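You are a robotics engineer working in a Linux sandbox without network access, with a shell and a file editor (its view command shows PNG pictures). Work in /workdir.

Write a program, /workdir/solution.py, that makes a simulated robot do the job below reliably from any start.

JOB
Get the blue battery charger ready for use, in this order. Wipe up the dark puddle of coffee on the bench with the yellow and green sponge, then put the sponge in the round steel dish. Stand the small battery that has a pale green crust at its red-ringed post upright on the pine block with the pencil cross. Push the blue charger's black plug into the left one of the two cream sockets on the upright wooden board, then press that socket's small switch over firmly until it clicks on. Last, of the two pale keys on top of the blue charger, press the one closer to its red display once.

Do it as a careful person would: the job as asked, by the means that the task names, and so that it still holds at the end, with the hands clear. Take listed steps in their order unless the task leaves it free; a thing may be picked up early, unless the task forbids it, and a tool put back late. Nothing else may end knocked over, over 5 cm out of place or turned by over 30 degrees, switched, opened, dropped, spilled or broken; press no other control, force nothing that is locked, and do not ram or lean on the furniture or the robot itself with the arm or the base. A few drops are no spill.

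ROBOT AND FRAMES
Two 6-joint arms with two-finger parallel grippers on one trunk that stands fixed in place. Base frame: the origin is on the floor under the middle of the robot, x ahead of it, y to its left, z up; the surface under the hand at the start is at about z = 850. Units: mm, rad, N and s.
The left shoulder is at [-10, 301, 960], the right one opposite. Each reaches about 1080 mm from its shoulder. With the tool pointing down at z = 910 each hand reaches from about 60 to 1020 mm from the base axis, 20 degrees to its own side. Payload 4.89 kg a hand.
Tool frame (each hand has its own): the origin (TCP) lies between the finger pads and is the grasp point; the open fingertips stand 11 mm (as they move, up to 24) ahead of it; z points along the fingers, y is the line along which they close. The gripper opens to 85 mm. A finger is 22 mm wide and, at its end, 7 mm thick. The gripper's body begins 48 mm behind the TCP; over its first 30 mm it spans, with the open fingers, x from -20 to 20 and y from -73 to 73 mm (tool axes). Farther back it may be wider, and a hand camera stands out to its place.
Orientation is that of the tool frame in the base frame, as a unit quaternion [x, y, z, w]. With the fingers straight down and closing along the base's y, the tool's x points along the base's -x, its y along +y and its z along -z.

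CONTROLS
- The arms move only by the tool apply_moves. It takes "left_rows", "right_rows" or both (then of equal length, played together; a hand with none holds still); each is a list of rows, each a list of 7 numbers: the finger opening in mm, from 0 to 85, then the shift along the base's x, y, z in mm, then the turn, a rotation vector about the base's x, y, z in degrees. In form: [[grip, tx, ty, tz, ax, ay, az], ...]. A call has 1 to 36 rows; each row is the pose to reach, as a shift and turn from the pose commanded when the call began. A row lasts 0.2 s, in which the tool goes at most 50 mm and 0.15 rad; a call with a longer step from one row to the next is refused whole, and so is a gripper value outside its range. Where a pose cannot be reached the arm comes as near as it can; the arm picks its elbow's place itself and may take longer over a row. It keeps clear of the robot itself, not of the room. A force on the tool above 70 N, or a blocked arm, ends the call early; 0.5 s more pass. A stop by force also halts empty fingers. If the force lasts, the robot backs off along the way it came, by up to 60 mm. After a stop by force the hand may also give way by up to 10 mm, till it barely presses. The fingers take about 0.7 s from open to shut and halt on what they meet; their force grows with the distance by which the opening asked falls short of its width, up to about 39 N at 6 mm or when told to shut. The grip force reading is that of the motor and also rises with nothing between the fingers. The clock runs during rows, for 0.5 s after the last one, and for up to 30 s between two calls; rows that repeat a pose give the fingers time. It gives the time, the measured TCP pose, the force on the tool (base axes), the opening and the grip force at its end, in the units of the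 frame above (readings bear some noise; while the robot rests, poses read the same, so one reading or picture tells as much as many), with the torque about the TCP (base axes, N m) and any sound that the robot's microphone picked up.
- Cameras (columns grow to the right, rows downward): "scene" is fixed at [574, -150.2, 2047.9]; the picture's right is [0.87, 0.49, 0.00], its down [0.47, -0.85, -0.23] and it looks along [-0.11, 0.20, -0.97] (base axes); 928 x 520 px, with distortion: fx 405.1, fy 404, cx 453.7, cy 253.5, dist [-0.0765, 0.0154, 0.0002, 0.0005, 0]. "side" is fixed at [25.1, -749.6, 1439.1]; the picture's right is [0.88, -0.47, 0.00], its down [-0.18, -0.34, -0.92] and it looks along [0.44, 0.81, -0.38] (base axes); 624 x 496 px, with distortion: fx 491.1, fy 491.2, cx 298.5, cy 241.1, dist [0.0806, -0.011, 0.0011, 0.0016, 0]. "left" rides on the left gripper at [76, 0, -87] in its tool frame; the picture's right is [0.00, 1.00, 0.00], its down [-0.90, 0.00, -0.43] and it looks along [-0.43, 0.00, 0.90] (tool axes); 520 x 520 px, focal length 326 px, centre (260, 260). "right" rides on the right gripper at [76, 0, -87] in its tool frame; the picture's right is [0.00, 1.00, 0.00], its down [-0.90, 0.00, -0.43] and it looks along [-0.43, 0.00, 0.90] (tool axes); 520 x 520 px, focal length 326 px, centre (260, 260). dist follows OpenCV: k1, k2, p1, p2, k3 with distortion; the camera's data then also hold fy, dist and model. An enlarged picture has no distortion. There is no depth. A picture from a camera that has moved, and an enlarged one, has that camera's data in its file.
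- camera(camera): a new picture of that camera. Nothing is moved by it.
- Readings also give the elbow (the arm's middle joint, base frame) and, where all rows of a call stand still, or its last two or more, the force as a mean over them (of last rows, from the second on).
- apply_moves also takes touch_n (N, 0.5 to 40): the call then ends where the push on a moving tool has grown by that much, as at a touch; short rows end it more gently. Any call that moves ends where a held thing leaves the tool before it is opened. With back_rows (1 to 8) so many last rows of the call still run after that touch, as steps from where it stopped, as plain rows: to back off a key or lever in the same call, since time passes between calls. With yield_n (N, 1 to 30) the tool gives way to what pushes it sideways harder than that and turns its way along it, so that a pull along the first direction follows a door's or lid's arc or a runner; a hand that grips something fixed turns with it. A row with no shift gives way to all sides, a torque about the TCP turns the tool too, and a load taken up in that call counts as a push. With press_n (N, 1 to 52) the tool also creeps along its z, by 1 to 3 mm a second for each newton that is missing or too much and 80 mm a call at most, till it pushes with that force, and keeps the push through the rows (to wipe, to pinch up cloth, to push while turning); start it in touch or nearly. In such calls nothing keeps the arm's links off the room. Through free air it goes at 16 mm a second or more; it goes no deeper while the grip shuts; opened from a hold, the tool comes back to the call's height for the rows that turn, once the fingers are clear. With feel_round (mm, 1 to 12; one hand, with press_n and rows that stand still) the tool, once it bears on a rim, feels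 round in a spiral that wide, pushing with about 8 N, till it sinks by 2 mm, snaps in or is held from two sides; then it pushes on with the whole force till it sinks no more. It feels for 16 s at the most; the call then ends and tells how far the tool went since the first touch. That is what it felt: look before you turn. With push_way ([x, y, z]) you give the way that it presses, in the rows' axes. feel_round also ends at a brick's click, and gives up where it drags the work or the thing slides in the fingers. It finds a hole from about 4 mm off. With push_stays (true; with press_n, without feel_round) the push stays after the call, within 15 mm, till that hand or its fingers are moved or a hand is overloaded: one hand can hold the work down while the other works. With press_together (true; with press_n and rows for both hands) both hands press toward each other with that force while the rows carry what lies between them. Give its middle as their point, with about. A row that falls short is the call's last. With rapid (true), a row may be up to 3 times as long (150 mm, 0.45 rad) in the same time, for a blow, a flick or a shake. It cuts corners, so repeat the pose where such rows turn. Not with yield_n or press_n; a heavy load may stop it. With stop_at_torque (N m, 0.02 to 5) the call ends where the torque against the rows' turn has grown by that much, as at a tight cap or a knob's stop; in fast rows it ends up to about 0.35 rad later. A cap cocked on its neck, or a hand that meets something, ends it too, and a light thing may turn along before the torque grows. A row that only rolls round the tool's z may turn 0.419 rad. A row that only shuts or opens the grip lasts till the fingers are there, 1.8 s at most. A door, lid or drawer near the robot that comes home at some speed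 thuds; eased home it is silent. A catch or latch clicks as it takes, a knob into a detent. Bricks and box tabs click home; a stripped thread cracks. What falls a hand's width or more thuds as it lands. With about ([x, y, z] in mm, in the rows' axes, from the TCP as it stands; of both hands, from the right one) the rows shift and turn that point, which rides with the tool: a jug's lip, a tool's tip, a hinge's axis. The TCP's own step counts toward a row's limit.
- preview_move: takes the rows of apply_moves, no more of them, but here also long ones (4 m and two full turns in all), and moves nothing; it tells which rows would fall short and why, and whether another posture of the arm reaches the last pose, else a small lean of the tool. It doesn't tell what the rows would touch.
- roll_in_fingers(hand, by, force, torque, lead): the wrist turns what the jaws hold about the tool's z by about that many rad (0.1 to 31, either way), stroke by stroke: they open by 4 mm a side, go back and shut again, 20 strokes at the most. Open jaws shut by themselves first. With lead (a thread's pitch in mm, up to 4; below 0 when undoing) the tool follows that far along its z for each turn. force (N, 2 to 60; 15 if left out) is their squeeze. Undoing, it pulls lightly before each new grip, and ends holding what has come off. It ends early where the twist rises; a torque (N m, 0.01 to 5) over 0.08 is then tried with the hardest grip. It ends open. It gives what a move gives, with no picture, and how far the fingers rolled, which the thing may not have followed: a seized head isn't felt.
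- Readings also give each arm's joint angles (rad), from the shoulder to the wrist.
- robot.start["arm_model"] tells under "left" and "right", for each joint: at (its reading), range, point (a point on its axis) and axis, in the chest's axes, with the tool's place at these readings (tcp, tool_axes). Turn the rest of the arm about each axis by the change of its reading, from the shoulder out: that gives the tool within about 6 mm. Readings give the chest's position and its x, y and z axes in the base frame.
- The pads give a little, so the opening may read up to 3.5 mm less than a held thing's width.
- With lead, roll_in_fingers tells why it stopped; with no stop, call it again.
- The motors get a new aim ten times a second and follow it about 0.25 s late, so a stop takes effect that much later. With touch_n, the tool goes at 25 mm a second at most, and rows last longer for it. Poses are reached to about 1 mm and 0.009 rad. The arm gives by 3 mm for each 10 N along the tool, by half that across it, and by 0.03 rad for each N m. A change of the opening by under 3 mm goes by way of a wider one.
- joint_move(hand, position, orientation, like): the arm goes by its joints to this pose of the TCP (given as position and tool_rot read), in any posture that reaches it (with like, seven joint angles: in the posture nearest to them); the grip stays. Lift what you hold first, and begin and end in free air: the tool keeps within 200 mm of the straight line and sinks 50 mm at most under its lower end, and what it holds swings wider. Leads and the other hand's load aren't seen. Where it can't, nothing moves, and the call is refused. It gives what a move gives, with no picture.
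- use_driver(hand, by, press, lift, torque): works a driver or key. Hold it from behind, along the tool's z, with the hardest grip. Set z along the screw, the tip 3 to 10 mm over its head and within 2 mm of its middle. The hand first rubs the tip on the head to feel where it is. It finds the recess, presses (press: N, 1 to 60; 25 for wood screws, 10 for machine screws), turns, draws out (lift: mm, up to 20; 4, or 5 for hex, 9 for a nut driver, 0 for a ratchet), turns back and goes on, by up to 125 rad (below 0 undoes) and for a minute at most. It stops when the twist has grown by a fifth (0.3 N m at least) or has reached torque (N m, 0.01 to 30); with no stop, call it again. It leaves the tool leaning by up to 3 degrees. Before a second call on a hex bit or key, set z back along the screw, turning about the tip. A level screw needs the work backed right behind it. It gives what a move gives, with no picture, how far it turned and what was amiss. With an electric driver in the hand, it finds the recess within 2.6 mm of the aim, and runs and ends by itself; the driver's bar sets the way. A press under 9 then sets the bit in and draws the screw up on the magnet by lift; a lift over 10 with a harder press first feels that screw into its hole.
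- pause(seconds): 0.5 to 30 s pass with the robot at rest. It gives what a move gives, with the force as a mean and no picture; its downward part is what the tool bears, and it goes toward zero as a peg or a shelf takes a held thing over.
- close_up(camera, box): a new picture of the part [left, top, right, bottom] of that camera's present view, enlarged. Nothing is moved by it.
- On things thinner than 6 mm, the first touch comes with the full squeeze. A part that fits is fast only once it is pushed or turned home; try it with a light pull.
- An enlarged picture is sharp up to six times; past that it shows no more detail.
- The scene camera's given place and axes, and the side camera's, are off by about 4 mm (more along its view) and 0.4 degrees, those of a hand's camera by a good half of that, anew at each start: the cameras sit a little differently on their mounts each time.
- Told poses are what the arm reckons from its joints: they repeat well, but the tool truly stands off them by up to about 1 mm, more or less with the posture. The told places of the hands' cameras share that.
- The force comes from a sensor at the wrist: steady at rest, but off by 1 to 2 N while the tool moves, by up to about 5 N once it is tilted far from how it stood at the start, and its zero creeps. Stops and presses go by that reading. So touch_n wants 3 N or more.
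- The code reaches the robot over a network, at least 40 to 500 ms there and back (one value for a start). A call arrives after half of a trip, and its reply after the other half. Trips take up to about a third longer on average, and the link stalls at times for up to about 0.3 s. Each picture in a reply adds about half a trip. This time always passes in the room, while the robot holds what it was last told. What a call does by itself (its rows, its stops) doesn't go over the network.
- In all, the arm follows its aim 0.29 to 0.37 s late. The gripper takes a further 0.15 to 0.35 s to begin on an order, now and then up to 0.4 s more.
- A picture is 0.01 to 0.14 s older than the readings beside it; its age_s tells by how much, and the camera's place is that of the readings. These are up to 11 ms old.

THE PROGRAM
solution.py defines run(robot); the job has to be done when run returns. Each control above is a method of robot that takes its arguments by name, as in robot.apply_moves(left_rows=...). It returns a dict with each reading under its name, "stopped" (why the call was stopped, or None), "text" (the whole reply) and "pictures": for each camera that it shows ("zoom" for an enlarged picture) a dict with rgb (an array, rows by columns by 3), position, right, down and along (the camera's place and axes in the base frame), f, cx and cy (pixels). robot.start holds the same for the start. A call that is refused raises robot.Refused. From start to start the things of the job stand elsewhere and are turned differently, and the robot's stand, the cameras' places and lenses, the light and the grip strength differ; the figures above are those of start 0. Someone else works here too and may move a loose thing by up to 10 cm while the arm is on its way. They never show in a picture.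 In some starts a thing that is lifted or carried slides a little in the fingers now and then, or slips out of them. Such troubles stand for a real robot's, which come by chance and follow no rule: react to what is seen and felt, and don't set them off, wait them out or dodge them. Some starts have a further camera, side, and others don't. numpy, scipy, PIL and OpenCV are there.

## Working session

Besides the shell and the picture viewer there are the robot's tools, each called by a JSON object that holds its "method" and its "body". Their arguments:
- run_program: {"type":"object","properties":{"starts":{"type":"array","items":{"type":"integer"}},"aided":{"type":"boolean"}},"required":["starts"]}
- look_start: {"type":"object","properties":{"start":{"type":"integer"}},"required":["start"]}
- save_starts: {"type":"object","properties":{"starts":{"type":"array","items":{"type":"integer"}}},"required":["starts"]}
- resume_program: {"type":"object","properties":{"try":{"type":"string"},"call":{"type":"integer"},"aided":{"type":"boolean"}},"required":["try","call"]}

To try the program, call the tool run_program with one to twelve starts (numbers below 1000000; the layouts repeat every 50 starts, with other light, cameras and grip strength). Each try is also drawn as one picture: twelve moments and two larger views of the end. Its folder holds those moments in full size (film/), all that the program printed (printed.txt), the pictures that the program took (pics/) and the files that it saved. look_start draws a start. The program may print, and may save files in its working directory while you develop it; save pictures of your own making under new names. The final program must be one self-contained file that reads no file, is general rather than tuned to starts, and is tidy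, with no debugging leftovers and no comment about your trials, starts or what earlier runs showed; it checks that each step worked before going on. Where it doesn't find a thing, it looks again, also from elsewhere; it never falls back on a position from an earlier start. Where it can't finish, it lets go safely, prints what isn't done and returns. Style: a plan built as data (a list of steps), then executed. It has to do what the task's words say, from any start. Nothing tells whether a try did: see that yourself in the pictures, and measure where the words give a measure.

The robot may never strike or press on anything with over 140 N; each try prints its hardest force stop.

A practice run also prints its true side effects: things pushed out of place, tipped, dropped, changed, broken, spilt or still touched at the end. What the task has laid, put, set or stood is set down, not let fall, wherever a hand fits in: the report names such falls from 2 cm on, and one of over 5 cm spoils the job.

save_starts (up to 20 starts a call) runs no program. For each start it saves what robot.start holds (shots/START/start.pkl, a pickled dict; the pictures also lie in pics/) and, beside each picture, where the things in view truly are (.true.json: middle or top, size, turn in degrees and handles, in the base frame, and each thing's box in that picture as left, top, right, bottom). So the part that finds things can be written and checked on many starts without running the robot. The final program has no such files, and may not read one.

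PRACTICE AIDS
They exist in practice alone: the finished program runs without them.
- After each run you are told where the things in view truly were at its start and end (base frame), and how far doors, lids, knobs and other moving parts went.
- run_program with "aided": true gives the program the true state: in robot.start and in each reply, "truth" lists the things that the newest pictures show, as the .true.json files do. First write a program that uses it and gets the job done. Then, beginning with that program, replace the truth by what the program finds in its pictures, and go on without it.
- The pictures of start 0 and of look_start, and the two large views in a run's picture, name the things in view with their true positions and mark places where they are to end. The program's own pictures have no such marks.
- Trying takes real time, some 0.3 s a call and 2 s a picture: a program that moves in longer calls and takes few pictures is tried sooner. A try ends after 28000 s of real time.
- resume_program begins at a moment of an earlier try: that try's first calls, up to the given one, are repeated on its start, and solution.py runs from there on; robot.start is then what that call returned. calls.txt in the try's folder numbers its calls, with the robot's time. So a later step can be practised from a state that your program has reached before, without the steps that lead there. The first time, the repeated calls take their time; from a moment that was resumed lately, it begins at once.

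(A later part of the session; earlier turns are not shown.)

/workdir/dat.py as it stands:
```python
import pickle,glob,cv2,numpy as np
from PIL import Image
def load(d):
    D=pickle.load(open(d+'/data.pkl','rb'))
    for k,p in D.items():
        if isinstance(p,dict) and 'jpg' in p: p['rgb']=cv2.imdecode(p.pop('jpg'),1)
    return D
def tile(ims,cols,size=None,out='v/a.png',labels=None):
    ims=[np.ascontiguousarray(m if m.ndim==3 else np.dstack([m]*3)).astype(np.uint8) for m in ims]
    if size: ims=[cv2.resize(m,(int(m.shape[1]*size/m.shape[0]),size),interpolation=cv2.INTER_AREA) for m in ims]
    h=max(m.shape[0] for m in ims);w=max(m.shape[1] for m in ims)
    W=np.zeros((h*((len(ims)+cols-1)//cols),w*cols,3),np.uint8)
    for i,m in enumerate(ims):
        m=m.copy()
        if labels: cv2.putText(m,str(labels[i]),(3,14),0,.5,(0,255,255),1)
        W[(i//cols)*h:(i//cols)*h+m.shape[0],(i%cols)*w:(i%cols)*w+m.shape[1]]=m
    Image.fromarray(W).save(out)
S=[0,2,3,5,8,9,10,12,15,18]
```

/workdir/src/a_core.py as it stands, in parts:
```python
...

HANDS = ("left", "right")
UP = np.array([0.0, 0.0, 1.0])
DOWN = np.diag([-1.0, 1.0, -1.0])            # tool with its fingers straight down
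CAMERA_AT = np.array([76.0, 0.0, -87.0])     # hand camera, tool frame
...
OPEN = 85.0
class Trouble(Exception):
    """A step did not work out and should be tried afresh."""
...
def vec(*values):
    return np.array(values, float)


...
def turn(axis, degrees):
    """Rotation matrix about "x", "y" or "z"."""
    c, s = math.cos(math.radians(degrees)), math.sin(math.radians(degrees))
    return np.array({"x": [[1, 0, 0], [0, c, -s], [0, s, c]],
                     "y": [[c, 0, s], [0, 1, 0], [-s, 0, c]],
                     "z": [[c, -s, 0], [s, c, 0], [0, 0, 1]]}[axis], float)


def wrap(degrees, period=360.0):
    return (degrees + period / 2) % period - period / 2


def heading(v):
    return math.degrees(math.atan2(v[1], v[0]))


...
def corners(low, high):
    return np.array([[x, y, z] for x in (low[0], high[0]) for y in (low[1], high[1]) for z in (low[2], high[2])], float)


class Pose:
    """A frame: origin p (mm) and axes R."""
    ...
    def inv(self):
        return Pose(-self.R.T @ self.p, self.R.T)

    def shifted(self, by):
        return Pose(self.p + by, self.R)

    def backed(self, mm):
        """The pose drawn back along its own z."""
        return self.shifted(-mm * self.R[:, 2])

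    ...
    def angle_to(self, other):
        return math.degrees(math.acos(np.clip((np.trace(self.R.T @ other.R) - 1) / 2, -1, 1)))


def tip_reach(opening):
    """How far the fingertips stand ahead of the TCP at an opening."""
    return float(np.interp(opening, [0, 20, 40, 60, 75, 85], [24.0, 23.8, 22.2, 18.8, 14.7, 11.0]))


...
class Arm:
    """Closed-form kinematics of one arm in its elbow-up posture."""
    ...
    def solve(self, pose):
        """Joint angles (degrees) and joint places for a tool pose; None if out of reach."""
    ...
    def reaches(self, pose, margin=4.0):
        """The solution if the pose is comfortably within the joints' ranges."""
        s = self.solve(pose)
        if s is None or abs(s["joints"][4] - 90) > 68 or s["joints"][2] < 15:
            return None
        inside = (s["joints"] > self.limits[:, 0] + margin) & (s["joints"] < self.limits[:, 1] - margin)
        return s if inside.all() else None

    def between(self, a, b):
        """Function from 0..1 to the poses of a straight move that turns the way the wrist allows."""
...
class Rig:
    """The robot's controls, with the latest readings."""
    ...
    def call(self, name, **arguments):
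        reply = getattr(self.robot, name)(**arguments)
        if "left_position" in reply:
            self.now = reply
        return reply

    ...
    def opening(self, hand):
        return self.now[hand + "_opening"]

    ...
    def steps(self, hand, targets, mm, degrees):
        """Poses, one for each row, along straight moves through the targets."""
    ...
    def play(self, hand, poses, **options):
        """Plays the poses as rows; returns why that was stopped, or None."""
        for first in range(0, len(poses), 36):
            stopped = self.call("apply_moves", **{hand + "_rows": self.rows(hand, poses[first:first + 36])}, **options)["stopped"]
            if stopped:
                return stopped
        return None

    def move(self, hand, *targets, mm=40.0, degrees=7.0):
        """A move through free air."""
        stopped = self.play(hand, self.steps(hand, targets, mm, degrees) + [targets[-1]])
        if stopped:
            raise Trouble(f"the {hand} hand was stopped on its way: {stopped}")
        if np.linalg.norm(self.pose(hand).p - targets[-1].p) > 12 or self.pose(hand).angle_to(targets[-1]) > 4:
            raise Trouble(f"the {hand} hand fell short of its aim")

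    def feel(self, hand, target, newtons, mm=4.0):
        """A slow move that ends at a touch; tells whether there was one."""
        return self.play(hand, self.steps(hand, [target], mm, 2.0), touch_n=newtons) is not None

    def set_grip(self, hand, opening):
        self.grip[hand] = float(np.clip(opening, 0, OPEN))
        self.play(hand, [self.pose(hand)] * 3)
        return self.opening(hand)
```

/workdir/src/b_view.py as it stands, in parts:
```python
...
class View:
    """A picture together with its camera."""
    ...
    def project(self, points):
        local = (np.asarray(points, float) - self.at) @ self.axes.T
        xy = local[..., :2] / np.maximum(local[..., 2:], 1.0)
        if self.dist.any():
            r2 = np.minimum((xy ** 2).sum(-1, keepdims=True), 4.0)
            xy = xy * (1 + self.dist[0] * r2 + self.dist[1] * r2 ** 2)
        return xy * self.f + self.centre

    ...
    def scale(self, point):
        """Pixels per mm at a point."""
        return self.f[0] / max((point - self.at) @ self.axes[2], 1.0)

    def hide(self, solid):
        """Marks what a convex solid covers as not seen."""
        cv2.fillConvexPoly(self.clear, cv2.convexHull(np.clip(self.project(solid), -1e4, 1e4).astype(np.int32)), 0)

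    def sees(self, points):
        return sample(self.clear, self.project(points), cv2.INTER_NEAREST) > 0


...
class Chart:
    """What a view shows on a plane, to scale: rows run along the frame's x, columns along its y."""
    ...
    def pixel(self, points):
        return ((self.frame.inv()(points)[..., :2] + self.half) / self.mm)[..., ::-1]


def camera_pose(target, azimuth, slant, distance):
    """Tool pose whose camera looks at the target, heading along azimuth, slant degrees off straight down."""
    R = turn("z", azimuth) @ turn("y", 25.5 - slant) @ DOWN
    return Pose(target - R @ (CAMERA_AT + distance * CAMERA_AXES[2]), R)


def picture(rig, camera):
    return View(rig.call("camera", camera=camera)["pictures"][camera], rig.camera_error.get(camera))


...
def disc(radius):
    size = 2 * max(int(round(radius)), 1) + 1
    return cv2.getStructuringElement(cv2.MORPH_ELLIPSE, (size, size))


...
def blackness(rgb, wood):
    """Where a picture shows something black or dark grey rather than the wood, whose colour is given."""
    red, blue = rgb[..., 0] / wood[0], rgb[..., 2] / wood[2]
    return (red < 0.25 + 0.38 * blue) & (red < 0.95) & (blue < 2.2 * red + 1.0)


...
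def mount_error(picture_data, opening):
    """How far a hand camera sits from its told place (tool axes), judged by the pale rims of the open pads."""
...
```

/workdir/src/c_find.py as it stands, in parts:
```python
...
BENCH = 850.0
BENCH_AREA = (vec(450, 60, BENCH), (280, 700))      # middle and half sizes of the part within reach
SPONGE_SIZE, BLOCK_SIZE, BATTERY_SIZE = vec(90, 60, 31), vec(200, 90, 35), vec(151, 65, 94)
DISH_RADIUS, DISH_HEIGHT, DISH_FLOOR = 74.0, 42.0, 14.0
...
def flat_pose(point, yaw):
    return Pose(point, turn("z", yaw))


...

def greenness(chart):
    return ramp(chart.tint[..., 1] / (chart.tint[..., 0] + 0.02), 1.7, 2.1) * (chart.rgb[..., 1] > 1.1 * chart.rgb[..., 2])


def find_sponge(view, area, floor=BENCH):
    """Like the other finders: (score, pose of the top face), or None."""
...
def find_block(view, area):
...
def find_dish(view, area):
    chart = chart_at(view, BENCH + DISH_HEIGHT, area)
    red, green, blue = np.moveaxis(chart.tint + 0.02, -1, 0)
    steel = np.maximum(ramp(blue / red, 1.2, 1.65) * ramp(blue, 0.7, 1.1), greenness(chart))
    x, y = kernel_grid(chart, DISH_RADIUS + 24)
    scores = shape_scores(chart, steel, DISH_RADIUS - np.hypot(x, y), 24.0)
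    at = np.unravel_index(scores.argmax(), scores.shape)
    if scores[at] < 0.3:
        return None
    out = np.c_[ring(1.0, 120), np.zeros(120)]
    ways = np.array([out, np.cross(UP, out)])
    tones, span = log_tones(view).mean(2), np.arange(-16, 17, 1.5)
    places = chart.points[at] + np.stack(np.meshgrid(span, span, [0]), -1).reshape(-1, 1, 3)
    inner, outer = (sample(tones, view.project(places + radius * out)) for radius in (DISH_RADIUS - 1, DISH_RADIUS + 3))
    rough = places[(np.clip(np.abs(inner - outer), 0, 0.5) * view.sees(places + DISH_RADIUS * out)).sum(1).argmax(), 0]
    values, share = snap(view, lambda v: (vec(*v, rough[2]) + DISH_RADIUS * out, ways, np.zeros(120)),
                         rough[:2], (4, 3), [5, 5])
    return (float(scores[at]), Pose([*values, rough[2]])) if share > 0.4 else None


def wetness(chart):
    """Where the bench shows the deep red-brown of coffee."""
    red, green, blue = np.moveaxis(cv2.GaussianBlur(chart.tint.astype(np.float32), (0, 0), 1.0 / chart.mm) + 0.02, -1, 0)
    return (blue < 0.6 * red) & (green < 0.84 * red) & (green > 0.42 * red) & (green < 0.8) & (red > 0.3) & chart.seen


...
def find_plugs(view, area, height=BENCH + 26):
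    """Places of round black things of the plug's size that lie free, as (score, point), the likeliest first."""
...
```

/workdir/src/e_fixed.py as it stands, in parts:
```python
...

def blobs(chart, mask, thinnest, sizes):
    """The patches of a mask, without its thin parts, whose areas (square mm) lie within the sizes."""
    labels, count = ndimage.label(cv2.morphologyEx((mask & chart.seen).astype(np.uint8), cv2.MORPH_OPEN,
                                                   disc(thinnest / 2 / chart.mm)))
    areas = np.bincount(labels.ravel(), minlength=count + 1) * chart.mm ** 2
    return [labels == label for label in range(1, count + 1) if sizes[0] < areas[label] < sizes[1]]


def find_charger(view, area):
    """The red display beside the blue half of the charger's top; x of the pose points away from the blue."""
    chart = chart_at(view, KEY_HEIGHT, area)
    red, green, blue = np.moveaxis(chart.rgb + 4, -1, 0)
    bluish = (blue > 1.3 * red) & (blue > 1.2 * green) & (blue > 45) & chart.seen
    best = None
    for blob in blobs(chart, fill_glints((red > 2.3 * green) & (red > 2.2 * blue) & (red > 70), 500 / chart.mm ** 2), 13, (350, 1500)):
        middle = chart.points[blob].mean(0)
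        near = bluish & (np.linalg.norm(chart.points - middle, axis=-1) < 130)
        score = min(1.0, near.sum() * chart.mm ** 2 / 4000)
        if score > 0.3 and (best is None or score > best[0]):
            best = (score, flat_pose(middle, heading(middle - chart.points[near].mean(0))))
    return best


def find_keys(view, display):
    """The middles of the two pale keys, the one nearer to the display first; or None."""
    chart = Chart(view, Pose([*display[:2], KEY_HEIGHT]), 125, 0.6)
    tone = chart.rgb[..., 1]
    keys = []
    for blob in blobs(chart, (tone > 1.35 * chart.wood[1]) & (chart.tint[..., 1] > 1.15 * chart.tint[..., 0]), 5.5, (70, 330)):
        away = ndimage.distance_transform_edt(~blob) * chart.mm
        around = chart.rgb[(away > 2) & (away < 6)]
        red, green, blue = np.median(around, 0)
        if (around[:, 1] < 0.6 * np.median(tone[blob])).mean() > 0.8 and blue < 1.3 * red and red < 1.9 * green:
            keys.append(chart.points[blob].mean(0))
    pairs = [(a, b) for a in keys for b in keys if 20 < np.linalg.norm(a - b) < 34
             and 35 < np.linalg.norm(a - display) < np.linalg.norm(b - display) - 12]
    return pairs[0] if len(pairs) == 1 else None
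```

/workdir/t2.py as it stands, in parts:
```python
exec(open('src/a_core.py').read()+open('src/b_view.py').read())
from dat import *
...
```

View /workdir/v/a.png

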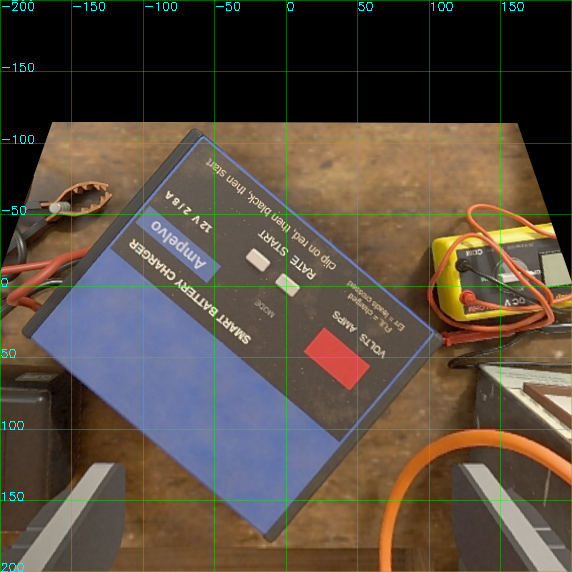

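```bash
cd /workdir && cat > t11.py <<'E'
exec(''.join(open(f'src/{n}.py').read() for n in('a_core','b_view','c_find','d_plug','e_fixed')))
from dat import *
ims=[]
for s in S:
    D=load(f'runs/003_start{s}'); T=D['truth']; key=np.array(T['rate key']['centre'])
    v=View(D['charger'],mount_error(D['sl'],85.1)[0]); d=find_charger(v,(key,150))[1].p
    c=Chart(v,Pose([*d[:2],942]),125,.6); k=c.pixel(key).astype(int); q=c.pixel(key+[8,-8,0]).astype(int)
    print(s,c.wood,c.rgb[k[1],k[0]],c.rgb[q[1],q[0]],find_keys(v,d) is not None); ims.append(c.rgb[20:280,40:300])
tile(ims,5,labels=S)
E
python3 t11.py
```

```text
0 [91. 60. 38.] [235. 200. 164.] [72. 56. 46.] False
2 [91. 60. 33.] [202. 180. 158.] [56. 45. 39.] False
3 [77. 48. 26.] [174. 151. 129.] [50. 41. 32.] False
5 [82. 53. 28.] [187. 167. 148.] [57. 47. 40.] True
8 [83. 54. 29.] [186. 166. 148.] [53. 44. 38.] True
9 [109.  71.  40.] [239. 214. 186.] [72. 58. 48.] False
10 [99. 63. 37.] [239. 209. 183.] [68. 55. 46.] True
12 [115.  76.  42.] [247. 227. 201.] [73. 62. 54.] False
15 [77. 51. 26.] [175. 160. 140.] [47. 38. 32.] False
18 [75. 47. 26.] [189. 165. 140.] [50. 40. 32.] True
```

View /workdir/v/a.png

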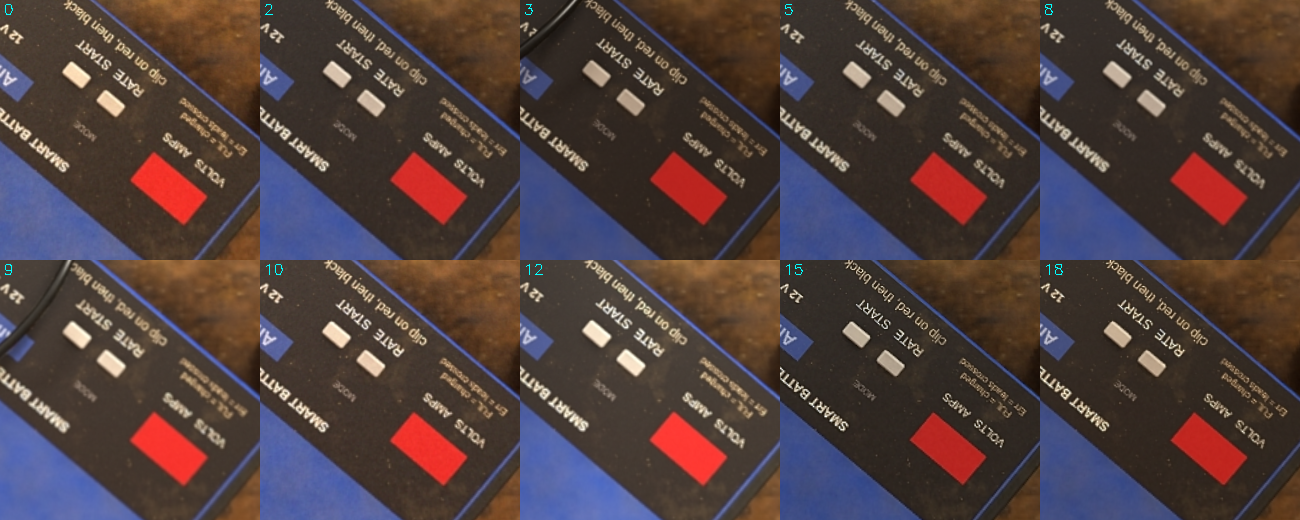

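```bash
cd /workdir && python3 - <<'E'
s=open('src/e_fixed.py').read()
a=s.index('    tone = chart.rgb[..., 1]\n    keys = []'); b=s.index('    pairs = [')
s=s[:a]+'''    tone = cv2.morphologyEx(chart.rgb[..., 1], cv2.MORPH_OPEN, disc(3.5 / chart.mm))
    panel = np.median(tone[np.linalg.norm(chart.points - display, axis=-1) < 45])
    keys = []
    for blob in blobs(chart, (tone > 2.4 * panel) & (chart.tint[..., 1] > 1.1 * chart.tint[..., 0]), 5.5, (70, 330)):
        away = ndimage.distance_transform_edt(~blob) * chart.mm
        if (tone[(away > 2.5) & (away < 7)] < 0.6 * np.median(tone[blob])).mean() > 0.85:
            keys.append(chart.points[blob].mean(0))
'''+s[b:]
open('src/e_fixed.py','w').write(s)
E
python3 t10.py | cut -c1-400 | sed 's/.*\] 11/11/'
cat > src/f_room.py <<'E'


# ---------------------------------------------------------------- keeping clear

CLUTTER = 40.0          # height kept free above the bench for all but the fingers
HAND_BALLS = np.array([(0, y, -64, 21) for y in (-52, -26, 0, 26, 52)] + [(0, y, -88, 36) for y in (-10, 10)]
                      + [(0, 0, z, 40) for z in (-120, -150, -180, -210)] + [(0, 0, -242, 50), (0, 0, -275, 48)]
                      + [(-40, 0, -103, 26), (55, 0, -108, 16), (83, 0, -100, 23)], float)


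def finger_balls(opening):
    """The fingers as balls (x, y, z, radius) in the tool frame."""
    tip, half = tip_reach(opening), opening / 2
    return np.array([ball for side in (-1, 1) for ball in
                     [(x, side * (half + 4 + lean), tip - back, 5 + lean) for x in (-6, 6)
                      for back, lean in ((5, 0), (15, 1), (26, 2), (37, 3))]
                     + [(0, side * (0.7 * half + 26), tip - 55, 15)]], float)


def placed(pose, balls):
    return np.c_[pose(balls[:, :3]), balls[:, 3]]


def box_balls(frame, size, radius):
    """Balls that fill a box hanging below its top face."""
    spans = [np.linspace(radius, extent - radius, max(1, math.ceil(extent / radius / 1.5))) for extent in size]
    points = np.stack(np.meshgrid(*spans), -1).reshape(-1, 3) - size * [0.5, 0.5, 1]
    return np.c_[frame(points), np.full(len(points), radius)]


def link_balls(solution):
    chain = [solution[name] for name in ("hub", "bend", "forearm_end")] + [solution["elbow"] - 0 * UP]
    return np.array([(*(a + t * (b - a)), 50) for a, b, count in zip(chain, chain[1:], (2, 2, 7))
                     for t in np.arange(1, count + 1) / count])


def ball_gap(a, b):
    return float((np.linalg.norm(a[:, None, :3] - b[None, :, :3], axis=2) - a[:, None, 3] - b[None, :, 3]).min())


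def box_gaps(balls, frame, low, high):
    local = frame.inv()(balls[:, :3])
    outside = np.maximum(np.array(low) - local, local - np.array(high))
    return np.linalg.norm(np.maximum(outside, 0), axis=1) + np.minimum(outside.max(1), 0) - balls[:, 3]


def top_box(size):
    return -size * [0.5, 0.5, 1], size * [0.5, 0.5, 0]


# Boxes (low corner, high corner) that each thing fills, in its own frame.
SOLIDS = {
    "sponge": [top_box(SPONGE_SIZE)],
    "block": [top_box(BLOCK_SIZE)],
    "battery": [top_box(BATTERY_SIZE), ((-70, -16, 0), (70, 16, 17))],
    "dish": [((-a, -b, -DISH_HEIGHT), (a, b, 0)) for a, b in ((74, 30), (57, 57), (30, 74))],
    "plug": [((-20, -20, -27), (33, 20, 17))],
    "charger": [((-125, -125, -92), (95, 125, -2))],
    "sockets": [((-92, -170, 34), (140, 70, 70)),           # the board
                ((-30, -130, 0), (30, 30, 36)),             # the round bosses
                ((-76, -138, 6), (-28, 38, 36)),            # the switch boxes
                ((-52, -112, -18), (-43, 14, 6)),           # the levers
                ((20, -340, -180), (140, -150, 60)),        # what stands to the right of them
                ((-600, -900, 300), (140, 1400, 600))],     # the back wall
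}


class Room:
    """What is known of the things on the bench, and ways past them."""

    def __init__(self, rig):
        self.rig = rig
        self.known = {}
        self.load = {hand: None for hand in HANDS}       # (name, balls in the tool frame)

    def body(self, hand, pose, opening=None):
        """The fingers, and the rest of hand and arm, as balls; None where the arm cannot take the pose."""
        solution = self.rig.arms[hand].reaches(pose)
        if solution is None:
            return None
        fingers = placed(pose, finger_balls(self.rig.opening(hand) if opening is None else opening))
        return fingers, np.vstack([placed(pose, HAND_BALLS), link_balls(solution)])

    def other_arm(self, hand):
        other = HANDS[hand == "left"]
        pose = self.rig.pose(other)
        solution = self.rig.arms[other].solve(pose)
        return np.vstack([placed(pose, finger_balls(self.rig.opening(other))), placed(pose, HAND_BALLS)]
                         + ([link_balls(solution)] if solution else []))

    def things_gap(self, balls, ignore=()):
        held = [load[0] for load in self.load.values() if load]
        return min([999.0] + [box_gaps(balls, self.known[name], *box).min() for name in self.known
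                              if name not in ignore and name not in held for box in SOLIDS.get(name, ())])

    def gap(self, hand, pose, ignore=(), opening=None):
        """How far (mm) the arm in that pose stays from everything; very negative if it cannot get there."""
        body = self.body(hand, pose, opening)
        if body is None:
            return -999.0
        fingers, rest = body
        balls = np.vstack([fingers, rest] + ([placed(pose, self.load[hand][1])] if self.load[hand] else []))
        gaps = [self.things_gap(balls, ignore), (balls[:, 2] - balls[:, 3]).min() - BENCH + 6,
                (rest[:, 2] - rest[:, 3]).min() - BENCH - CLUTTER + 10]
        if "arm" not in ignore:
            gaps.append(ball_gap(np.vstack([fingers, rest]), self.other_arm(hand)) - 5)
        return float(min(gaps))

    def way_gap(self, hand, poses, ignore=(), opening=None):
        """The least gap along straight moves through the poses."""
        least, arm = 999.0, self.rig.arms[hand]
        for a, b in zip(poses, poses[1:]):
            at = arm.between(a, b)
            swept = sum(at(t / 4).angle_to(at((t + 1) / 4)) for t in range(4))
            count, before = 2 + int(np.linalg.norm(b.p - a.p) / 20 + swept / 7), None
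            for t in np.linspace(0, 1, count):
                solution = arm.solve(at(t))
                if solution is None or (before is not None and np.abs(solution["joints"] - before).max() > 45):
                    return -999.0
                before, least = solution["joints"], min(least, self.gap(hand, at(t), ignore, opening))
        return least

    def way(self, hand, here, target, ignore=(), margin=14.0):
        """Poses through which the hand gets from here to the target untouched, or None."""
        ends = min(self.gap(hand, here, ignore), self.gap(hand, target, ignore))
        if self.gap(hand, target, ignore) < -3:
            return None
        need, top = min(margin, ends - 1.5), max(here.p[2], target.p[2])
        ways = [[]]
        for height in (top, top + 50, top + 120, top + 200):
            a, b = (Pose([*pose.p[:2], height], pose.R) for pose in (here, target))
            ways += [[a, b], [a, Pose(a.p, b.R), b], [a, Pose(b.p, a.R), b]]
        for home in (REST[hand], Pose([400, REST[hand].p[1] / 2, 1180], DOWN)):
            ways += [[home], [here.shifted(80 * UP), home, target.shifted(80 * UP)],
                     [here.backed(80), home, target.backed(80)]]
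        for via in ways:
            if self.way_gap(hand, [here, *via, target], ignore) >= need:
                poses = [here, *via, target]
                return [b for a, b in zip(poses, poses[1:])
                        if b is target or np.linalg.norm(b.p - a.p) > 1 or a.angle_to(b) > 1]
        return None

    def travel(self, hand, target, ignore=(), **pace):
        way = self.way(hand, self.rig.pose(hand), target, ignore)
        if way is None:
            raise Trouble(f"the {hand} hand has no clear way")
        self.rig.move(hand, *way, **pace)

    def travel_to_any(self, hand, targets, least=12.0, **pace):
        """Goes to the first of the poses that is free and can be got to; returns it."""
        for target in targets:
            if self.gap(hand, target) >= least:
                way = self.way(hand, self.rig.pose(hand), target)
                if way is not None:
                    self.rig.move(hand, *way, **pace)
                    return target
        raise Trouble(f"the {hand} hand has no room")


REST = {"left": Pose([360, 440, 1260], DOWN), "right": Pose([340, -420, 1260], DOWN)}
E
python3 - <<'E'
import os; os.chdir('/workdir')
exec(''.join(open(f'src/{n}.py').read() for n in('a_core','b_view','c_find','d_plug','e_fixed','f_room')))
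import pickle
st=pickle.load(open('shots/0/start.pkl','rb'))
for h in HANDS:
    A=Arm(st,h); P=Pose(st[h+'_position'],DOWN); s=A.solve(P); print({k:np.round(v,0) for k,v in s.items()},st[h+'_elbow'],A.base,A.offset,A.wrist,A.hand)
E
```

```text
119 [array([-0.7, -0.1,  2. ]), array([-17.7, -20.6,   2. ])] 0.5
117 [array([ 0.4, -1.2,  2. ]), array([-16.7, -21.6,   2. ])] 0.4
118 [array([2.2, 0.6, 2. ]), array([-15.1, -19.9,   2. ])] 0.4
118 [array([1.8, 1.6, 2. ]), array([-15.4, -19.1,   2. ])] 0.5
117 [array([0.2, 1.7, 2. ]), array([-17. , -18.7,   2. ])] 0.5
118 [array([ 1.1, -0.1,  2. ]), array([-16. , -20.6,   2. ])] 0.5
118 [array([-2. ,  1.5,  2. ]), array([-19.1, -19. ,   2. ])] 0.5
118 [array([-0. , -1.8,  2. ]), array([-17.5, -22.5,   2. ])] 0.5
117 [array([ 1. , -0.5,  2. ]), array([-16.3, -21. ,   2. ])] 0.5
117 [array([-1.3,  1.1,  2. ]), array([-18.7, -19.6,   2. ])] 0.5
(array([ 629.84621301, -199.84778831,  985.76827776]), np.float64(0.1300792953071791)) (array([ 629.66304702, -199.94961589,  985.88083018]), np.float64(0.08534107174426361)) (array([ 629.86624097, -199.79119927,  985.78906472]), np.float64(0.07392322919485934))
{'joints': array([30., -4., 78., 75., 90., 30.]), 'yaw': np.float64(0.0), 'elbow': array([  37.,  434., 1384.]), 'hub': array([ 380.,   76., 1489.]), 'bend': array([ 294.,  126., 1489.]), 'forearm_end': array([ 362.,  242., 1489.]), 'inward': array([-1., -1., -0.])} [32.9, 427.9, 1384.0] [ 60.  419.8 960. ] -134.0041 99.92024000000002 242.12424000000004
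{'joints': array([ 17., -14.,  70.,  56.,  90.,  17.]), 'yaw': np.float64(0.0), 'elbow': array([ -38., -449., 1373.]), 'hub': array([ 333., -199., 1589.]), 'bend': array([ 237., -228., 1589.]), 'forearm_end': array([ 276., -356., 1589.]), 'inward': array([-0.,  1.,  0.])} [-40.0, -442.0, 1373.2] [  60.  -420.2  960. ] 133.9779 100.03090999999996 241.98751
```

```bash
cd /workdir && python3 - <<'E'
s=open('src/b_view.py').read()
s=s.replace('''    def sees(self, points):''','''    def hide_balls(self, balls):
        for ball in balls[(balls[:, :3] - self.at) @ self.axes[2] > balls[:, 3]]:
            column, row = np.clip(self.project(ball[:3]), -1e4, 1e4).astype(int).tolist()
            cv2.circle(self.clear, (column, row), int(ball[3] * self.scale(ball[:3])), 0, -1)

    def sees(self, points):''')
open('src/b_view.py','w').write(s)
s=open('src/f_room.py').read()
s=s.replace('''    chain = [solution[name] for name in ("hub", "bend", "forearm_end")] + [solution["elbow"] - 0 * UP]''','''    chain = [solution[name] for name in ("hub", "bend", "forearm_end", "elbow")]''')
s=s.replace('''    def other_arm(self, hand):
        other = HANDS[hand == "left"]
        pose = self.rig.pose(other)
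        solution = self.rig.arms[other].solve(pose)
        return np.vstack([placed(pose, finger_balls(self.rig.opening(other))), placed(pose, HAND_BALLS)]
                         + ([link_balls(solution)] if solution else []))
''','''    def arm_balls(self, hand):
        """The whole arm as it stands."""
        if self.stand.get(hand, (None,))[0] is not self.rig.now:
            pose = self.rig.pose(hand)
            solution = self.rig.arms[hand].solve(pose)
            parts = [placed(pose, finger_balls(self.rig.opening(hand))), placed(pose, HAND_BALLS)]
            self.stand[hand] = (self.rig.now, np.vstack(parts + ([link_balls(solution)] if solution else [])))
        return self.stand[hand][1]
''').replace("self.other_arm(hand)","self.arm_balls(OTHER[hand])").replace('''        self.known = {}
''','''        self.known, self.stand = {}, {}
''')
s=s.replace('''    def travel(self, hand, target, ignore=(), **pace):
        way = self.way(hand, self.rig.pose(hand), target, ignore)''','''    def travel(self, hand, target, ignore=(), margin=14.0, **pace):
        way = self.way(hand, self.rig.pose(hand), target, ignore, margin)''')
s=s.replace('''

REST = {"left": Pose([360, 440, 1260], DOWN), "right": Pose([340, -420, 1260], DOWN)}
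''','''
    def in_sight(self, pose, point, ignore=()):
        """Whether a hand in that pose has a free line from its camera to the point."""
        line = point + np.linspace(0.08, 1, 24)[:, None] * (pose(CAMERA_AT) - point)
        return self.things_gap(np.c_[line, np.full(24, 22.0)], ignore) > 0
''').replace('''CLUTTER = 40.0 ''','''REST = {"left": Pose([360, 440, 1260], DOWN), "right": Pose([340, -420, 1260], DOWN)}
CLUTTER = 40.0 ''')
open('src/f_room.py','w').write(s)
s=open('src/a_core.py').read()
s=s.replace('''HANDS = ("left", "right")
''','''HANDS = ("left", "right")
OTHER = {"left": "right", "right": "left"}
''')
open('src/a_core.py','w').write(s)
s=open('src/c_find.py').read()
s+='''

def find_plug(view, area):
    """The likeliest plug, taken to stand on its pins."""
    found = find_plugs(view, area)
    return (found[0][0], Pose(found[0][1] - 9 * UP, DOWN)) if found else None


def stray_things(view, point, half):
    """Points of the leads, and of small pale things, that lie round a point on the bench."""
    chart = Chart(view, Pose([*point[:2], BENCH + 10]), half, 1.5)
    red, green, _ = np.moveaxis(chart.tint + 0.02, -1, 0)
    leads = blobs(chart, blackness(chart.rgb, chart.wood), 2, (90, 1e6))
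    bits = blobs(chart, (green > 1.6) & (red > 1.3), 15, (250, 1200))
    return [np.vstack([chart.points[blob][::5] for blob in found] + [np.full((1, 3), 9e3)]) for found in (leads, bits)]
'''
e=open('src/e_fixed.py').read()
a=e.index('def blobs('); b=e.index('def find_charger')
s=s.replace('def greenness(',e[a:b]+'def greenness('); e=e[:a]+e[b:]
s=s.replace("if scores[at] < 0.3:\n        return None\n    out","if scores[at] < 0.45:\n        return None\n    out")
open('src/c_find.py','w').write(s); open('src/e_fixed.py','w').write(e)
E
cat > src/g_job.py <<'E'


# ---------------------------------------------------------------- looking and handling

FINDERS = {"sockets": find_sockets, "charger": find_charger, "puddle": find_puddle, "sponge": find_sponge,
           "dish": find_dish, "block": find_block, "battery": find_battery, "plug": find_plug}
BACK_AREA = (vec(720, 0, BENCH), (240, 620))
LOOKOUTS = (("left", (380, 330, 1300)), ("right", (380, -170, 1300)), ("right", (380, -330, 1280)),
            ("left", (420, 120, 1220)), ("left", (400, 520, 1220)), ("right", (480, -120, 1200)),
            ("right", (300, -60, 1200)), ("left", (600, 300, 1250)))


def pointing_down(point, yaw=0.0):
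    return Pose(point, turn("z", yaw) @ DOWN)


def hovering(point, height, yaw=0.0):
    """Poses for a look down at a point, the best first."""
    return [pointing_down([point[0] - back, point[1], point[2] + height + higher], yaw + swing)
            for higher in (0, 50, 110) for back in (0, 50) for swing in (0, 40, -40)]


def apart(a, b):
    """Level distance (mm) and turn (degrees) between two poses of a box."""
    return np.linalg.norm((a.p - b.p)[:2]), abs(wrap(heading(a.R[:, 0]) - heading(b.R[:, 0]), 180))


class Bench:
    """Finding, taking and putting down things."""

    def __init__(self, robot):
        self.rig = Rig(robot)
        self.room = Room(self.rig)
        self.known, self.load = self.room.known, self.room.load
        self.held = {}              # hand: (name, the thing's pose in the tool frame, opening when taken)
        self.wet = None             # points of the puddle as first seen

    def blind_spots(self, view, camera, with_load=True):
        for hand in HANDS:
            if hand != camera:
                view.hide_balls(self.room.arm_balls(hand))
            if with_load and hand in self.held:
                name, inside, _ = self.held[hand]
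                for low, high in SOLIDS[name]:
                    view.hide((self.rig.pose(hand) @ inside)(corners(np.array(low) - 3, np.array(high) + 3)))
        return view

    def look(self, camera):
        return self.blind_spots(picture(self.rig, camera), camera)

    def calibrate(self, hand, picture_data):
        """Measures how a hand's camera sits; tells whether that worked."""
        error, share = mount_error(picture_data, self.rig.opening(hand))
        if share > 0.6:
            self.rig.camera_error[hand] = error
        return share > 0.6

    def area_of(self, name):
        if name == "plug" and "sockets" in self.known:
            return self.known["sockets"].p + [-170, 200, 0], (210, 330)
        return BACK_AREA if name in ("sockets", "charger") else BENCH_AREA

    def detect(self, view, name, area):
        """A finder's result; the sponge may also lie in the dish or on the block, the battery stand on the block."""
        found = FINDERS[name](view, area)
        for support, floor in (("dish", BENCH + DISH_FLOOR), ("block", BENCH + BLOCK_SIZE[2])):
            if support in self.known and (name, support) in (("sponge", "dish"), ("sponge", "block"), ("battery", "block")):
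                under = self.known[support]
                if np.all(np.abs(under.p - area[0])[:2] < np.array(area[1]) + 50):
                    raised = FINDERS[name](view, (under.p, 150), floor)
                    if raised and box_gaps(np.array([[*raised[1].p[:2], under.p[2], 0]]), under, *SOLIDS[support][-1])[0] <= 0:
                        found = raised
        return found

    def search(self, names):
        """Looks over the bench from one place after another till the things are found."""
        scores = {}

        def note(view, trust):
            for name in names:
                if scores.get(name, 0) < 0.8:
                    found = self.detect(view, name, self.area_of(name))
                    if found and trust * found[0] > scores.get(name, 0):
                        scores[name], self.known[name] = trust * found[0], found[1]
        for name in names:
            self.known.pop(name, None)
        for count, (hand, point) in enumerate(LOOKOUTS):
            try:
                self.make_way(hand, pointing_down(point))
                self.room.travel(hand, pointing_down(point))
            except Trouble:
                continue
            note(self.look(hand), 1.0)
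            if count == 1 and len(scores) < len(names):
                note(self.look("scene"), 0.6)
            if len(scores) == len(names) and (count >= 1 or min(scores.values()) > 0.7):
                return
        if len(scores) < len(names):
            raise Trouble("could not find the " + " or the ".join(name for name in names if name not in scores))

    def make_way(self, hand, pose):
        """Sends the other hand to its rest if it is near the pose."""
        body = self.room.body(hand, pose)
        if body is not None and ball_gap(np.vstack(body), self.room.arm_balls(OTHER[hand])) < 60:
            self.park(OTHER[hand])

    def park(self, hand):
        if np.linalg.norm(self.rig.pose(hand).p - REST[hand].p) > 10:
            self.room.travel(hand, REST[hand])

    def locate(self, hand, name, height=210.0, reach=190.0):
        """The thing's pose from a close look; searches the bench if it has gone. Also gives that view."""
        for _ in range(4):
            if name not in self.known:
                self.search([name])
            last = self.known[name]
            ahead = (70, 0, 0) if hand in self.held else (0, 0, 0)
            self.make_way(hand, hovering(last.p + ahead, height)[0])
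            self.room.travel_to_any(hand, hovering(last.p + ahead, height))
            view = self.look(hand)
            found = self.detect(view, name, (last.p, reach))
            if found is None:
                self.search([name])
                continue
            self.known[name] = found[1]
            if np.linalg.norm((found[1].p - last.p)[:2]) < 45:
                return found, view
        raise Trouble(f"could not get a good look at the {name}")

    def best_grasp(self, hand, name, depth, width, shifts):
        """The freest grasp across a box: (gap, pose, opening)."""
        top, options = self.known[name], []
        for flip in (0, 180):
            for shift in shifts:
                for pitch in (0, 14, -14, 28, -28):
                    for opening in (OPEN, width + 11):
                        pose = top @ Pose([shift, 0, -depth], turn("y", pitch) @ turn("z", flip) @ DOWN)
                        gap = min(self.room.gap(hand, pose.backed(back), (name, "arm"), opening) for back in (0, 25, 60))
                        if gap > -50:
                            twist = abs(self.rig.arms[hand].solve(pose)["joints"][5])
                            cost = 0.1 * abs(shift) + 0.12 * abs(pitch) + 0.01 * twist + 0.1 * (OPEN - opening)
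                            options.append((min(gap, 7.0) - cost, gap, pose, opening))
        return max(options, key=lambda option: option[0])[1:] if options else (-999.0, None, OPEN)

    def reach_round(self, hand, name, depth, width, shifts):
        """Brings the open fingers round a box, looking again at the last moment; False if there is no room."""
        self.locate(hand, name)
        for _ in range(4):
            planned = self.known[name]
            gap, grasp, opening = self.best_grasp(hand, name, depth, width, shifts)
            if gap < -1:
                return False
            self.make_way(hand, grasp)
            self.room.travel(hand, grasp.backed(depth + 85))
            found = self.detect(self.look(hand), name, (planned.p, 150))
            if found is None:
                self.locate(hand, name)
                continue
            self.known[name] = found[1]
            distance, angle = apart(found[1], planned)
            if distance < 9 and angle < 9:
                _, grasp, opening = self.best_grasp(hand, name, depth, width, shifts)
                self.rig.set_grip(hand, opening)
                self.rig.move(hand, grasp.backed(depth + 36), mm=25)
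                if self.rig.feel(hand, grasp, 7.0, mm=5.0) and np.linalg.norm(self.rig.pose(hand).p - grasp.p) > 7:
                    self.rig.move(hand, grasp.backed(depth + 85), mm=25)
                    raise Trouble(f"the fingers met something on their way round the {name}")
                return True
        raise Trouble(f"the {name} does not stay in its place")

    def close_on(self, hand, name, opening, widths, balls):
        """Shuts the fingers and notes the thing as held; its width must be within the widths."""
        width = self.rig.set_grip(hand, opening)
        if not widths[0] < width < widths[1] or self.rig.now[hand + "_finger_force"] < 2.5:
            self.rig.set_grip(hand, max(widths[1] + 12, 30))
            raise Trouble(f"the {hand} hand missed the {name}")
        inside = self.rig.pose(hand).inv() @ self.known[name]
        self.held[hand], self.load[hand] = (name, inside, width), (name, placed(inside, balls))

    def holds(self, hand):
        return (hand in self.held and self.rig.now[hand + "_finger_force"] > 2.0
                and self.rig.opening(hand) > self.held[hand][2] - 5)

    def check_hold(self, hand):
        if not self.holds(hand):
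            raise Trouble(f"the {hand} hand lost what it held")

    def release(self, hand, opening):
        name, inside, _ = self.held.pop(hand)
        self.load[hand] = None
        if not any(other[0] == name for other in self.held.values()):
            self.known[name] = self.rig.pose(hand) @ inside
        self.rig.set_grip(hand, opening)

    def carrying(self, hand, top):
        """The tool pose that brings the held box's top to a pose, whichever way round suits the wrist."""
        inside, here = self.held[hand][1], self.rig.pose(hand)
        poses = [top @ Pose(R=turn("z", flip)) @ inside.inv() for flip in (0, 180)]
        return max(poses, key=lambda pose: min(self.room.way_gap(hand, [here, pose], ("block", "dish", "plug")), 10)
                   - 0.03 * here.angle_to(pose))

    def rise(self, hand, mm, pace=25.0):
        self.rig.move(hand, self.rig.pose(hand).shifted(mm * UP), mm=pace)

    def recover(self):
        """After a trouble: forgets what has slipped away, and takes empty hands up out of it."""
        self.rig.call("pause", seconds=1.0)
        for hand in HANDS:
            if hand in self.held and not self.holds(hand):
                name, inside, width = self.held[hand]
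                self.release(hand, min(width + 20, OPEN))
                fallen = self.known[name]
                self.known[name] = (Pose([*fallen.p[:2], BENCH + 17], DOWN) if name == "plug" else
                                    flat_pose([*fallen.p[:2], BENCH - SOLIDS[name][0][0][2]], heading(fallen.R[:, 0])))
            if hand not in self.held:
                here = self.rig.pose(hand)
                if self.room.gap(hand, here) < 25:
                    self.rig.play(hand, self.rig.steps(hand, [here.backed(70)], 15, 5))
                self.rig.set_grip(hand, OPEN)

    def let_go(self):
        """Sets down whatever is still held and takes the hands away."""
        for hand in list(self.held):
            name, _, width = self.held[hand]
            here = self.rig.pose(hand)
            self.rig.feel(hand, Pose([*here.p[:2], BENCH + 25], here.R), 12.0 if name == "battery" else 4.0)
            self.release(hand, width + 18)
        self.recover()
        self.clear_hands()

    def clear_hands(self):
        for hand in HANDS:
            self.park(hand)
E
cat > src/h_steps.py <<'E'


# ---------------------------------------------------------------- the steps of the job

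SPONGE_GRIP, SPONGE_DEPTH, BATTERY_DEPTH = 44.0, 1.0, 22.0
CARRY = 49.0            # how high the underside of a carried thing rides above the bench


def rectangle_gap(points, frame, size):
    local = np.abs(frame.inv()(points)[:, :2]) - size[:2] / 2
    return float((np.linalg.norm(np.maximum(local, 0), axis=1) + np.minimum(local.max(1), 0)).min())


class Chores(Bench):
    """The coffee, the sponge and the battery."""

    def look_round(self):
        for hand in HANDS:
            if not self.calibrate(hand, self.rig.robot.start["pictures"][hand]):
                self.park(hand)
                self.calibrate(hand, self.rig.call("camera", camera=hand)["pictures"][hand])
        self.search([name for name in FINDERS if name != "plug"])
        found = find_plug(self.look("right"), self.area_of("plug"))
        if found:
            self.known["plug"] = found[1]

    def take_sponge(self):
        if "left" in self.held:
            return
        if not self.reach_round("left", "sponge", SPONGE_DEPTH, SPONGE_SIZE[1], (0, 12, -12, 24, -24)):
            raise Trouble("there is no room for the fingers round the sponge")
        self.close_on("left", "sponge", SPONGE_GRIP, (SPONGE_GRIP - 1, 64), box_balls(Pose(), SPONGE_SIZE, 15.0))
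        self.rise("left", CARRY)
        self.check_hold("left")

    def sponge_at(self, point, yaw, above):
        return flat_pose([point[0], point[1], BENCH + SPONGE_SIZE[2] + above], yaw)

    def plan_wipe(self, wet, leads, bits):
        """Places of the sponge's middle, from a landing spot free of leads over all the wet and back; and its yaw."""
        options = []
        for way in range(0, 360, 30):
            frame = flat_pose([0, 0, BENCH], way)
            local = frame.inv()(wet)
            (near, right), (far, left) = local[:, :2].min(0), local[:, :2].max(0)
            spare = max(0.0, left - right + 24 - SPONGE_SIZE[0])
            lanes = (left + right) / 2 + np.linspace(-spare / 2, spare / 2, 1 + math.ceil(spare / 50))
            for order in (lanes, lanes[::-1]):
                for back in (0, 20, 40, 60, 85):
                    first, last = near - 5 - back, far + 8
                    stops = [(first, order[0])] + [(x, lane) for lane in order for x in (first, last, first)][1:]
                    path = frame(np.c_[stops, np.zeros(len(stops))])
                    spots = [flat_pose(point + SPONGE_SIZE[2] * UP, way + 90) for point in path]
                    room = min(min(self.room.things_gap(box_balls(spot, SPONGE_SIZE + [0, 14, 0], 15.0), ("plug",)),
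                                   rectangle_gap(bits, spot, SPONGE_SIZE)) for spot in spots)
                    free = min(rectangle_gap(leads, spot, SPONGE_SIZE) for spot in (spots[0], spots[-1]))
                    merit = 3 * min(room, 12) + 3 * min(free, 22) - 0.1 * back - 0.03 * abs(wrap(way + 90, 180))
                    options.append((merit, path, way + 90))
        return max(options, key=lambda option: option[0])[1:]

    def wipe(self, wet, leads, bits):
        path, yaw = self.plan_wipe(wet, leads, bits)
        above = self.carrying("left", self.sponge_at(path[0], yaw, CARRY))
        self.make_way("left", above)
        self.room.travel("left", above, margin=2.0, mm=30)
        self.rig.move("left", above.shifted((14 - CARRY) * UP), mm=15)
        self.rig.feel("left", above.shifted((-CARRY - 8) * UP), 4.0, mm=3.0)
        self.check_hold("left")
        begin = self.rig.pose("left")
        poses = self.rig.steps("left", [begin.shifted(point - path[0]) for point in path], 15, 5)
        for first in range(0, len(poses), 34):
            level = self.rig.pose("left").p[2] - begin.p[2]
            part = [pose.shifted(level * UP) for pose in poses[first:first + 34]]
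            stopped = self.rig.play("left", part + part[-1:], press_n=6.0)
            if stopped or self.rig.pose("left").p[2] < BENCH + 24:
                break
        self.rise("left", CARRY + 2)
        self.check_hold("left")

    def still_wet(self):
        """Looks at where the puddle was: the points that are still wet, and the view."""
        middle = (self.wet.min(0) + self.wet.max(0)) / 2
        self.room.travel_to_any("left", hovering(middle + [62, 0, 0], 165))
        view = self.look("left")
        chart = Chart(view, Pose(middle), 160, 1.0)
        was = np.zeros(chart.seen.shape, np.uint8)
        cv2.fillConvexPoly(was, cv2.convexHull(chart.pixel(self.wet).astype(np.int32)), 1)
        spots = blobs(chart, wetness(chart) & (cv2.dilate(was, disc(5)) > 0), 2.5, (25, 1e6))
        return np.vstack([chart.points[spot] for spot in spots] + [np.zeros((0, 3))]), view

    def wipe_up_coffee(self):
        if self.wet is None:
            (_, puddle, self.wet), view = self.locate("left", "puddle", height=260)
            self.strays, self.to_wipe = stray_things(view, puddle.p, 190), self.wet
        self.take_sponge()
        for _ in range(4):
            self.wipe(self.to_wipe, *self.strays)
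            self.to_wipe, view = self.still_wet()
            if len(self.to_wipe) < 60:
                return
            leads, _ = stray_things(view, self.known["puddle"].p, 190)
            self.strays[0] = np.vstack([leads, self.strays[0][~view.sees(self.strays[0])]])
        raise Trouble("coffee is left on the bench")

    def stow_sponge(self):
        self.take_sponge()
        self.locate("left", "dish", height=170)
        for _ in range(4):
            dish = self.known["dish"]
            here = self.rig.pose("left") @ self.held["left"][1]
            above = self.carrying("left", self.sponge_at(dish.p, heading(here.R[:, 0]), CARRY + 2))
            self.room.travel("left", above, ignore=("dish",), margin=2.0, mm=30)
            found = find_dish(self.look("left"), (dish.p, 150))
            if found and apart(found[1], dish)[0] < 9:
                break
            self.locate("left", "dish", height=170)
        else:
            raise Trouble("the dish does not stay in its place")
        self.rig.feel("left", above.shifted((DISH_FLOOR - CARRY - 9) * UP), 3.5, mm=3.0)
        self.check_hold("left")
        self.release("left", SPONGE_SIZE[1] + 13)
        self.rise("left", 150)
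        self.rig.set_grip("left", OPEN)
        view = self.look("left")
        dish = find_dish(view, (dish.p, 150))
        if dish:
            self.known["dish"] = dish[1]
        sponge = find_sponge(view, (self.known["dish"].p, 150), BENCH + DISH_FLOOR)
        if sponge is None or apart(sponge[1], self.known["dish"])[0] > 20:
            raise Trouble("the sponge does not lie in the dish")
        self.known["sponge"] = sponge[1]

    def take_battery(self):
        if "right" in self.held:
            return
        balls = box_balls(Pose(), BATTERY_SIZE, 16.0)
        for _ in range(3):
            if self.reach_round("right", "battery", BATTERY_DEPTH, BATTERY_SIZE[1], (0, 6, -6)):
                self.close_on("right", "battery", 0, (58, 70), balls)
                return
            if not self.reach_round("right", "battery", BATTERY_DEPTH, BATTERY_SIZE[1], range(-60, 61, 15)):
                break
            self.close_on("right", "battery", 0, (58, 70), balls)
            here = self.rig.pose("right")
            away = max((here.shifted(45 * turn("z", way)[:, 0]) for way in range(0, 360, 20)),
                       key=lambda pose: self.room.things_gap(np.vstack([placed(pose, HAND_BALLS),
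                                                                        placed(pose, self.load["right"][1])])))
            self.rig.move("right", away, mm=8)
            self.release("right", OPEN)
            self.rig.move("right", away.backed(110), mm=20)
        raise Trouble("there is no room for the hand at the battery")

    def watch(self, hand, point, azimuths, slants, distance):
        """Brings a camera to a free place from which it sees the point."""
        poses = [camera_pose(point, azimuth, slant, distance + further)
                 for further in (0, 70) for slant in slants for azimuth in azimuths]
        self.room.travel_to_any(hand, poses, least=25.0)

    def stand_battery(self):
        if "right" not in self.held:
            self.park("left")
            self.locate("right", "block")
            self.take_battery()
            top = self.rig.pose("right") @ self.held["right"][1]
            self.rise("right", BENCH + CARRY - 3 + BATTERY_SIZE[2] - top.p[2], pace=10.0)
        for _ in range(4):
            self.check_hold("right")
            block = self.known["block"]
            above = self.carrying("right", block.shifted((BATTERY_SIZE[2] + CARRY - 3 - BLOCK_SIZE[2]) * UP))
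            self.make_way("right", above)
            self.room.travel("right", above, ignore=("block", "plug"), margin=4.0, mm=18, degrees=5)
            side = heading(block.R[:, 1])
            side = -90 + wrap(side + 90, 180)
            self.watch("left", block.p, [side + d for d in (0, 25, -25, 50, -50, 75, -75)], (42, 34), 340)
            found = find_block(self.look("left"), (block.p, 220))
            if found is None:
                self.search(["block"])
                continue
            self.known["block"] = found[1]
            distance, angle = apart(found[1], block)
            if distance < 9 and angle < 6:
                break
        else:
            raise Trouble("the block does not stay in its place")
        self.check_hold("right")
        level = above.p[2] - (CARRY - 3 - BLOCK_SIZE[2])
        lowest = Pose([*above.p[:2], level - 9], above.R)
        if not self.rig.feel("right", lowest, 12.0, mm=2.0):
            self.rig.move("right", above, mm=10)
            raise Trouble("the block is not under the battery")
        self.rig.play("right", [self.rig.pose("right").shifted(-k * UP) for k in (1, 2, 3, 4, 4)])
        self.check_hold("right")
        self.release("right", OPEN)
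        self.rig.move("right", self.rig.pose("right").backed(90), mm=20)
        self.park("left")
        (_, battery), view = self.locate("right", "battery", height=190)
        block = find_block(view, (battery.p, 180))
        distance, angle = apart(battery, self.known["block"])
        if battery.p[2] < BENCH + BLOCK_SIZE[2] + BATTERY_SIZE[2] - 1 or distance > 16 or angle > 12:
            raise Trouble("the battery does not stand well on the block")
E
cat > src/z_run.py <<'E'


# ---------------------------------------------------------------- the plan

PLAN = [
    {"what": "find the things on the bench", "do": "look_round", "tries": 2},
    {"what": "wipe up the coffee", "do": "wipe_up_coffee", "tries": 5},
    {"what": "put the sponge in the dish", "do": "stow_sponge", "tries": 5},
    {"what": "stand the battery on the block", "do": "stand_battery", "tries": 6},
    {"what": "push the plug into the left socket", "do": "plug_in", "tries": 8},
    {"what": "switch the socket on", "do": "switch_on", "tries": 3},
    {"what": "press the key nearer the display", "do": "press_key", "tries": 3},
    {"what": "take the hands clear", "do": "clear_hands", "tries": 2},
]


def attempt(job, step):
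    """Carries out one step of the plan, afresh after each trouble; tells whether it worked."""
    for count in range(step["tries"]):
        try:
            if count:
                job.recover()
            getattr(job, step["do"])()
            return True
        except (Trouble, job.rig.robot.Refused) as trouble:
            print(f"Trying to {step['what']}: {trouble}.")
    return False


def run(robot):
    job = Job(robot)
    for index, step in enumerate(PLAN):
        if not attempt(job, step):
            attempt(job, {"what": "let go safely", "do": "let_go", "tries": 2})
            print("Not done: " + "; ".join(later["what"] for later in PLAN[index:]) + ".")
            return
    print("The job is done.")
E
cat > build.sh <<'E'
#!/bin/bash
# usage: build.sh [extra dev files]
cd /workdir; cat src/[a-z]_*.py "$@" > solution.py; python3 -m py_compile solution.py && wc -l solution.py
E
chmod +x build.sh
```

```text
(no output)
```

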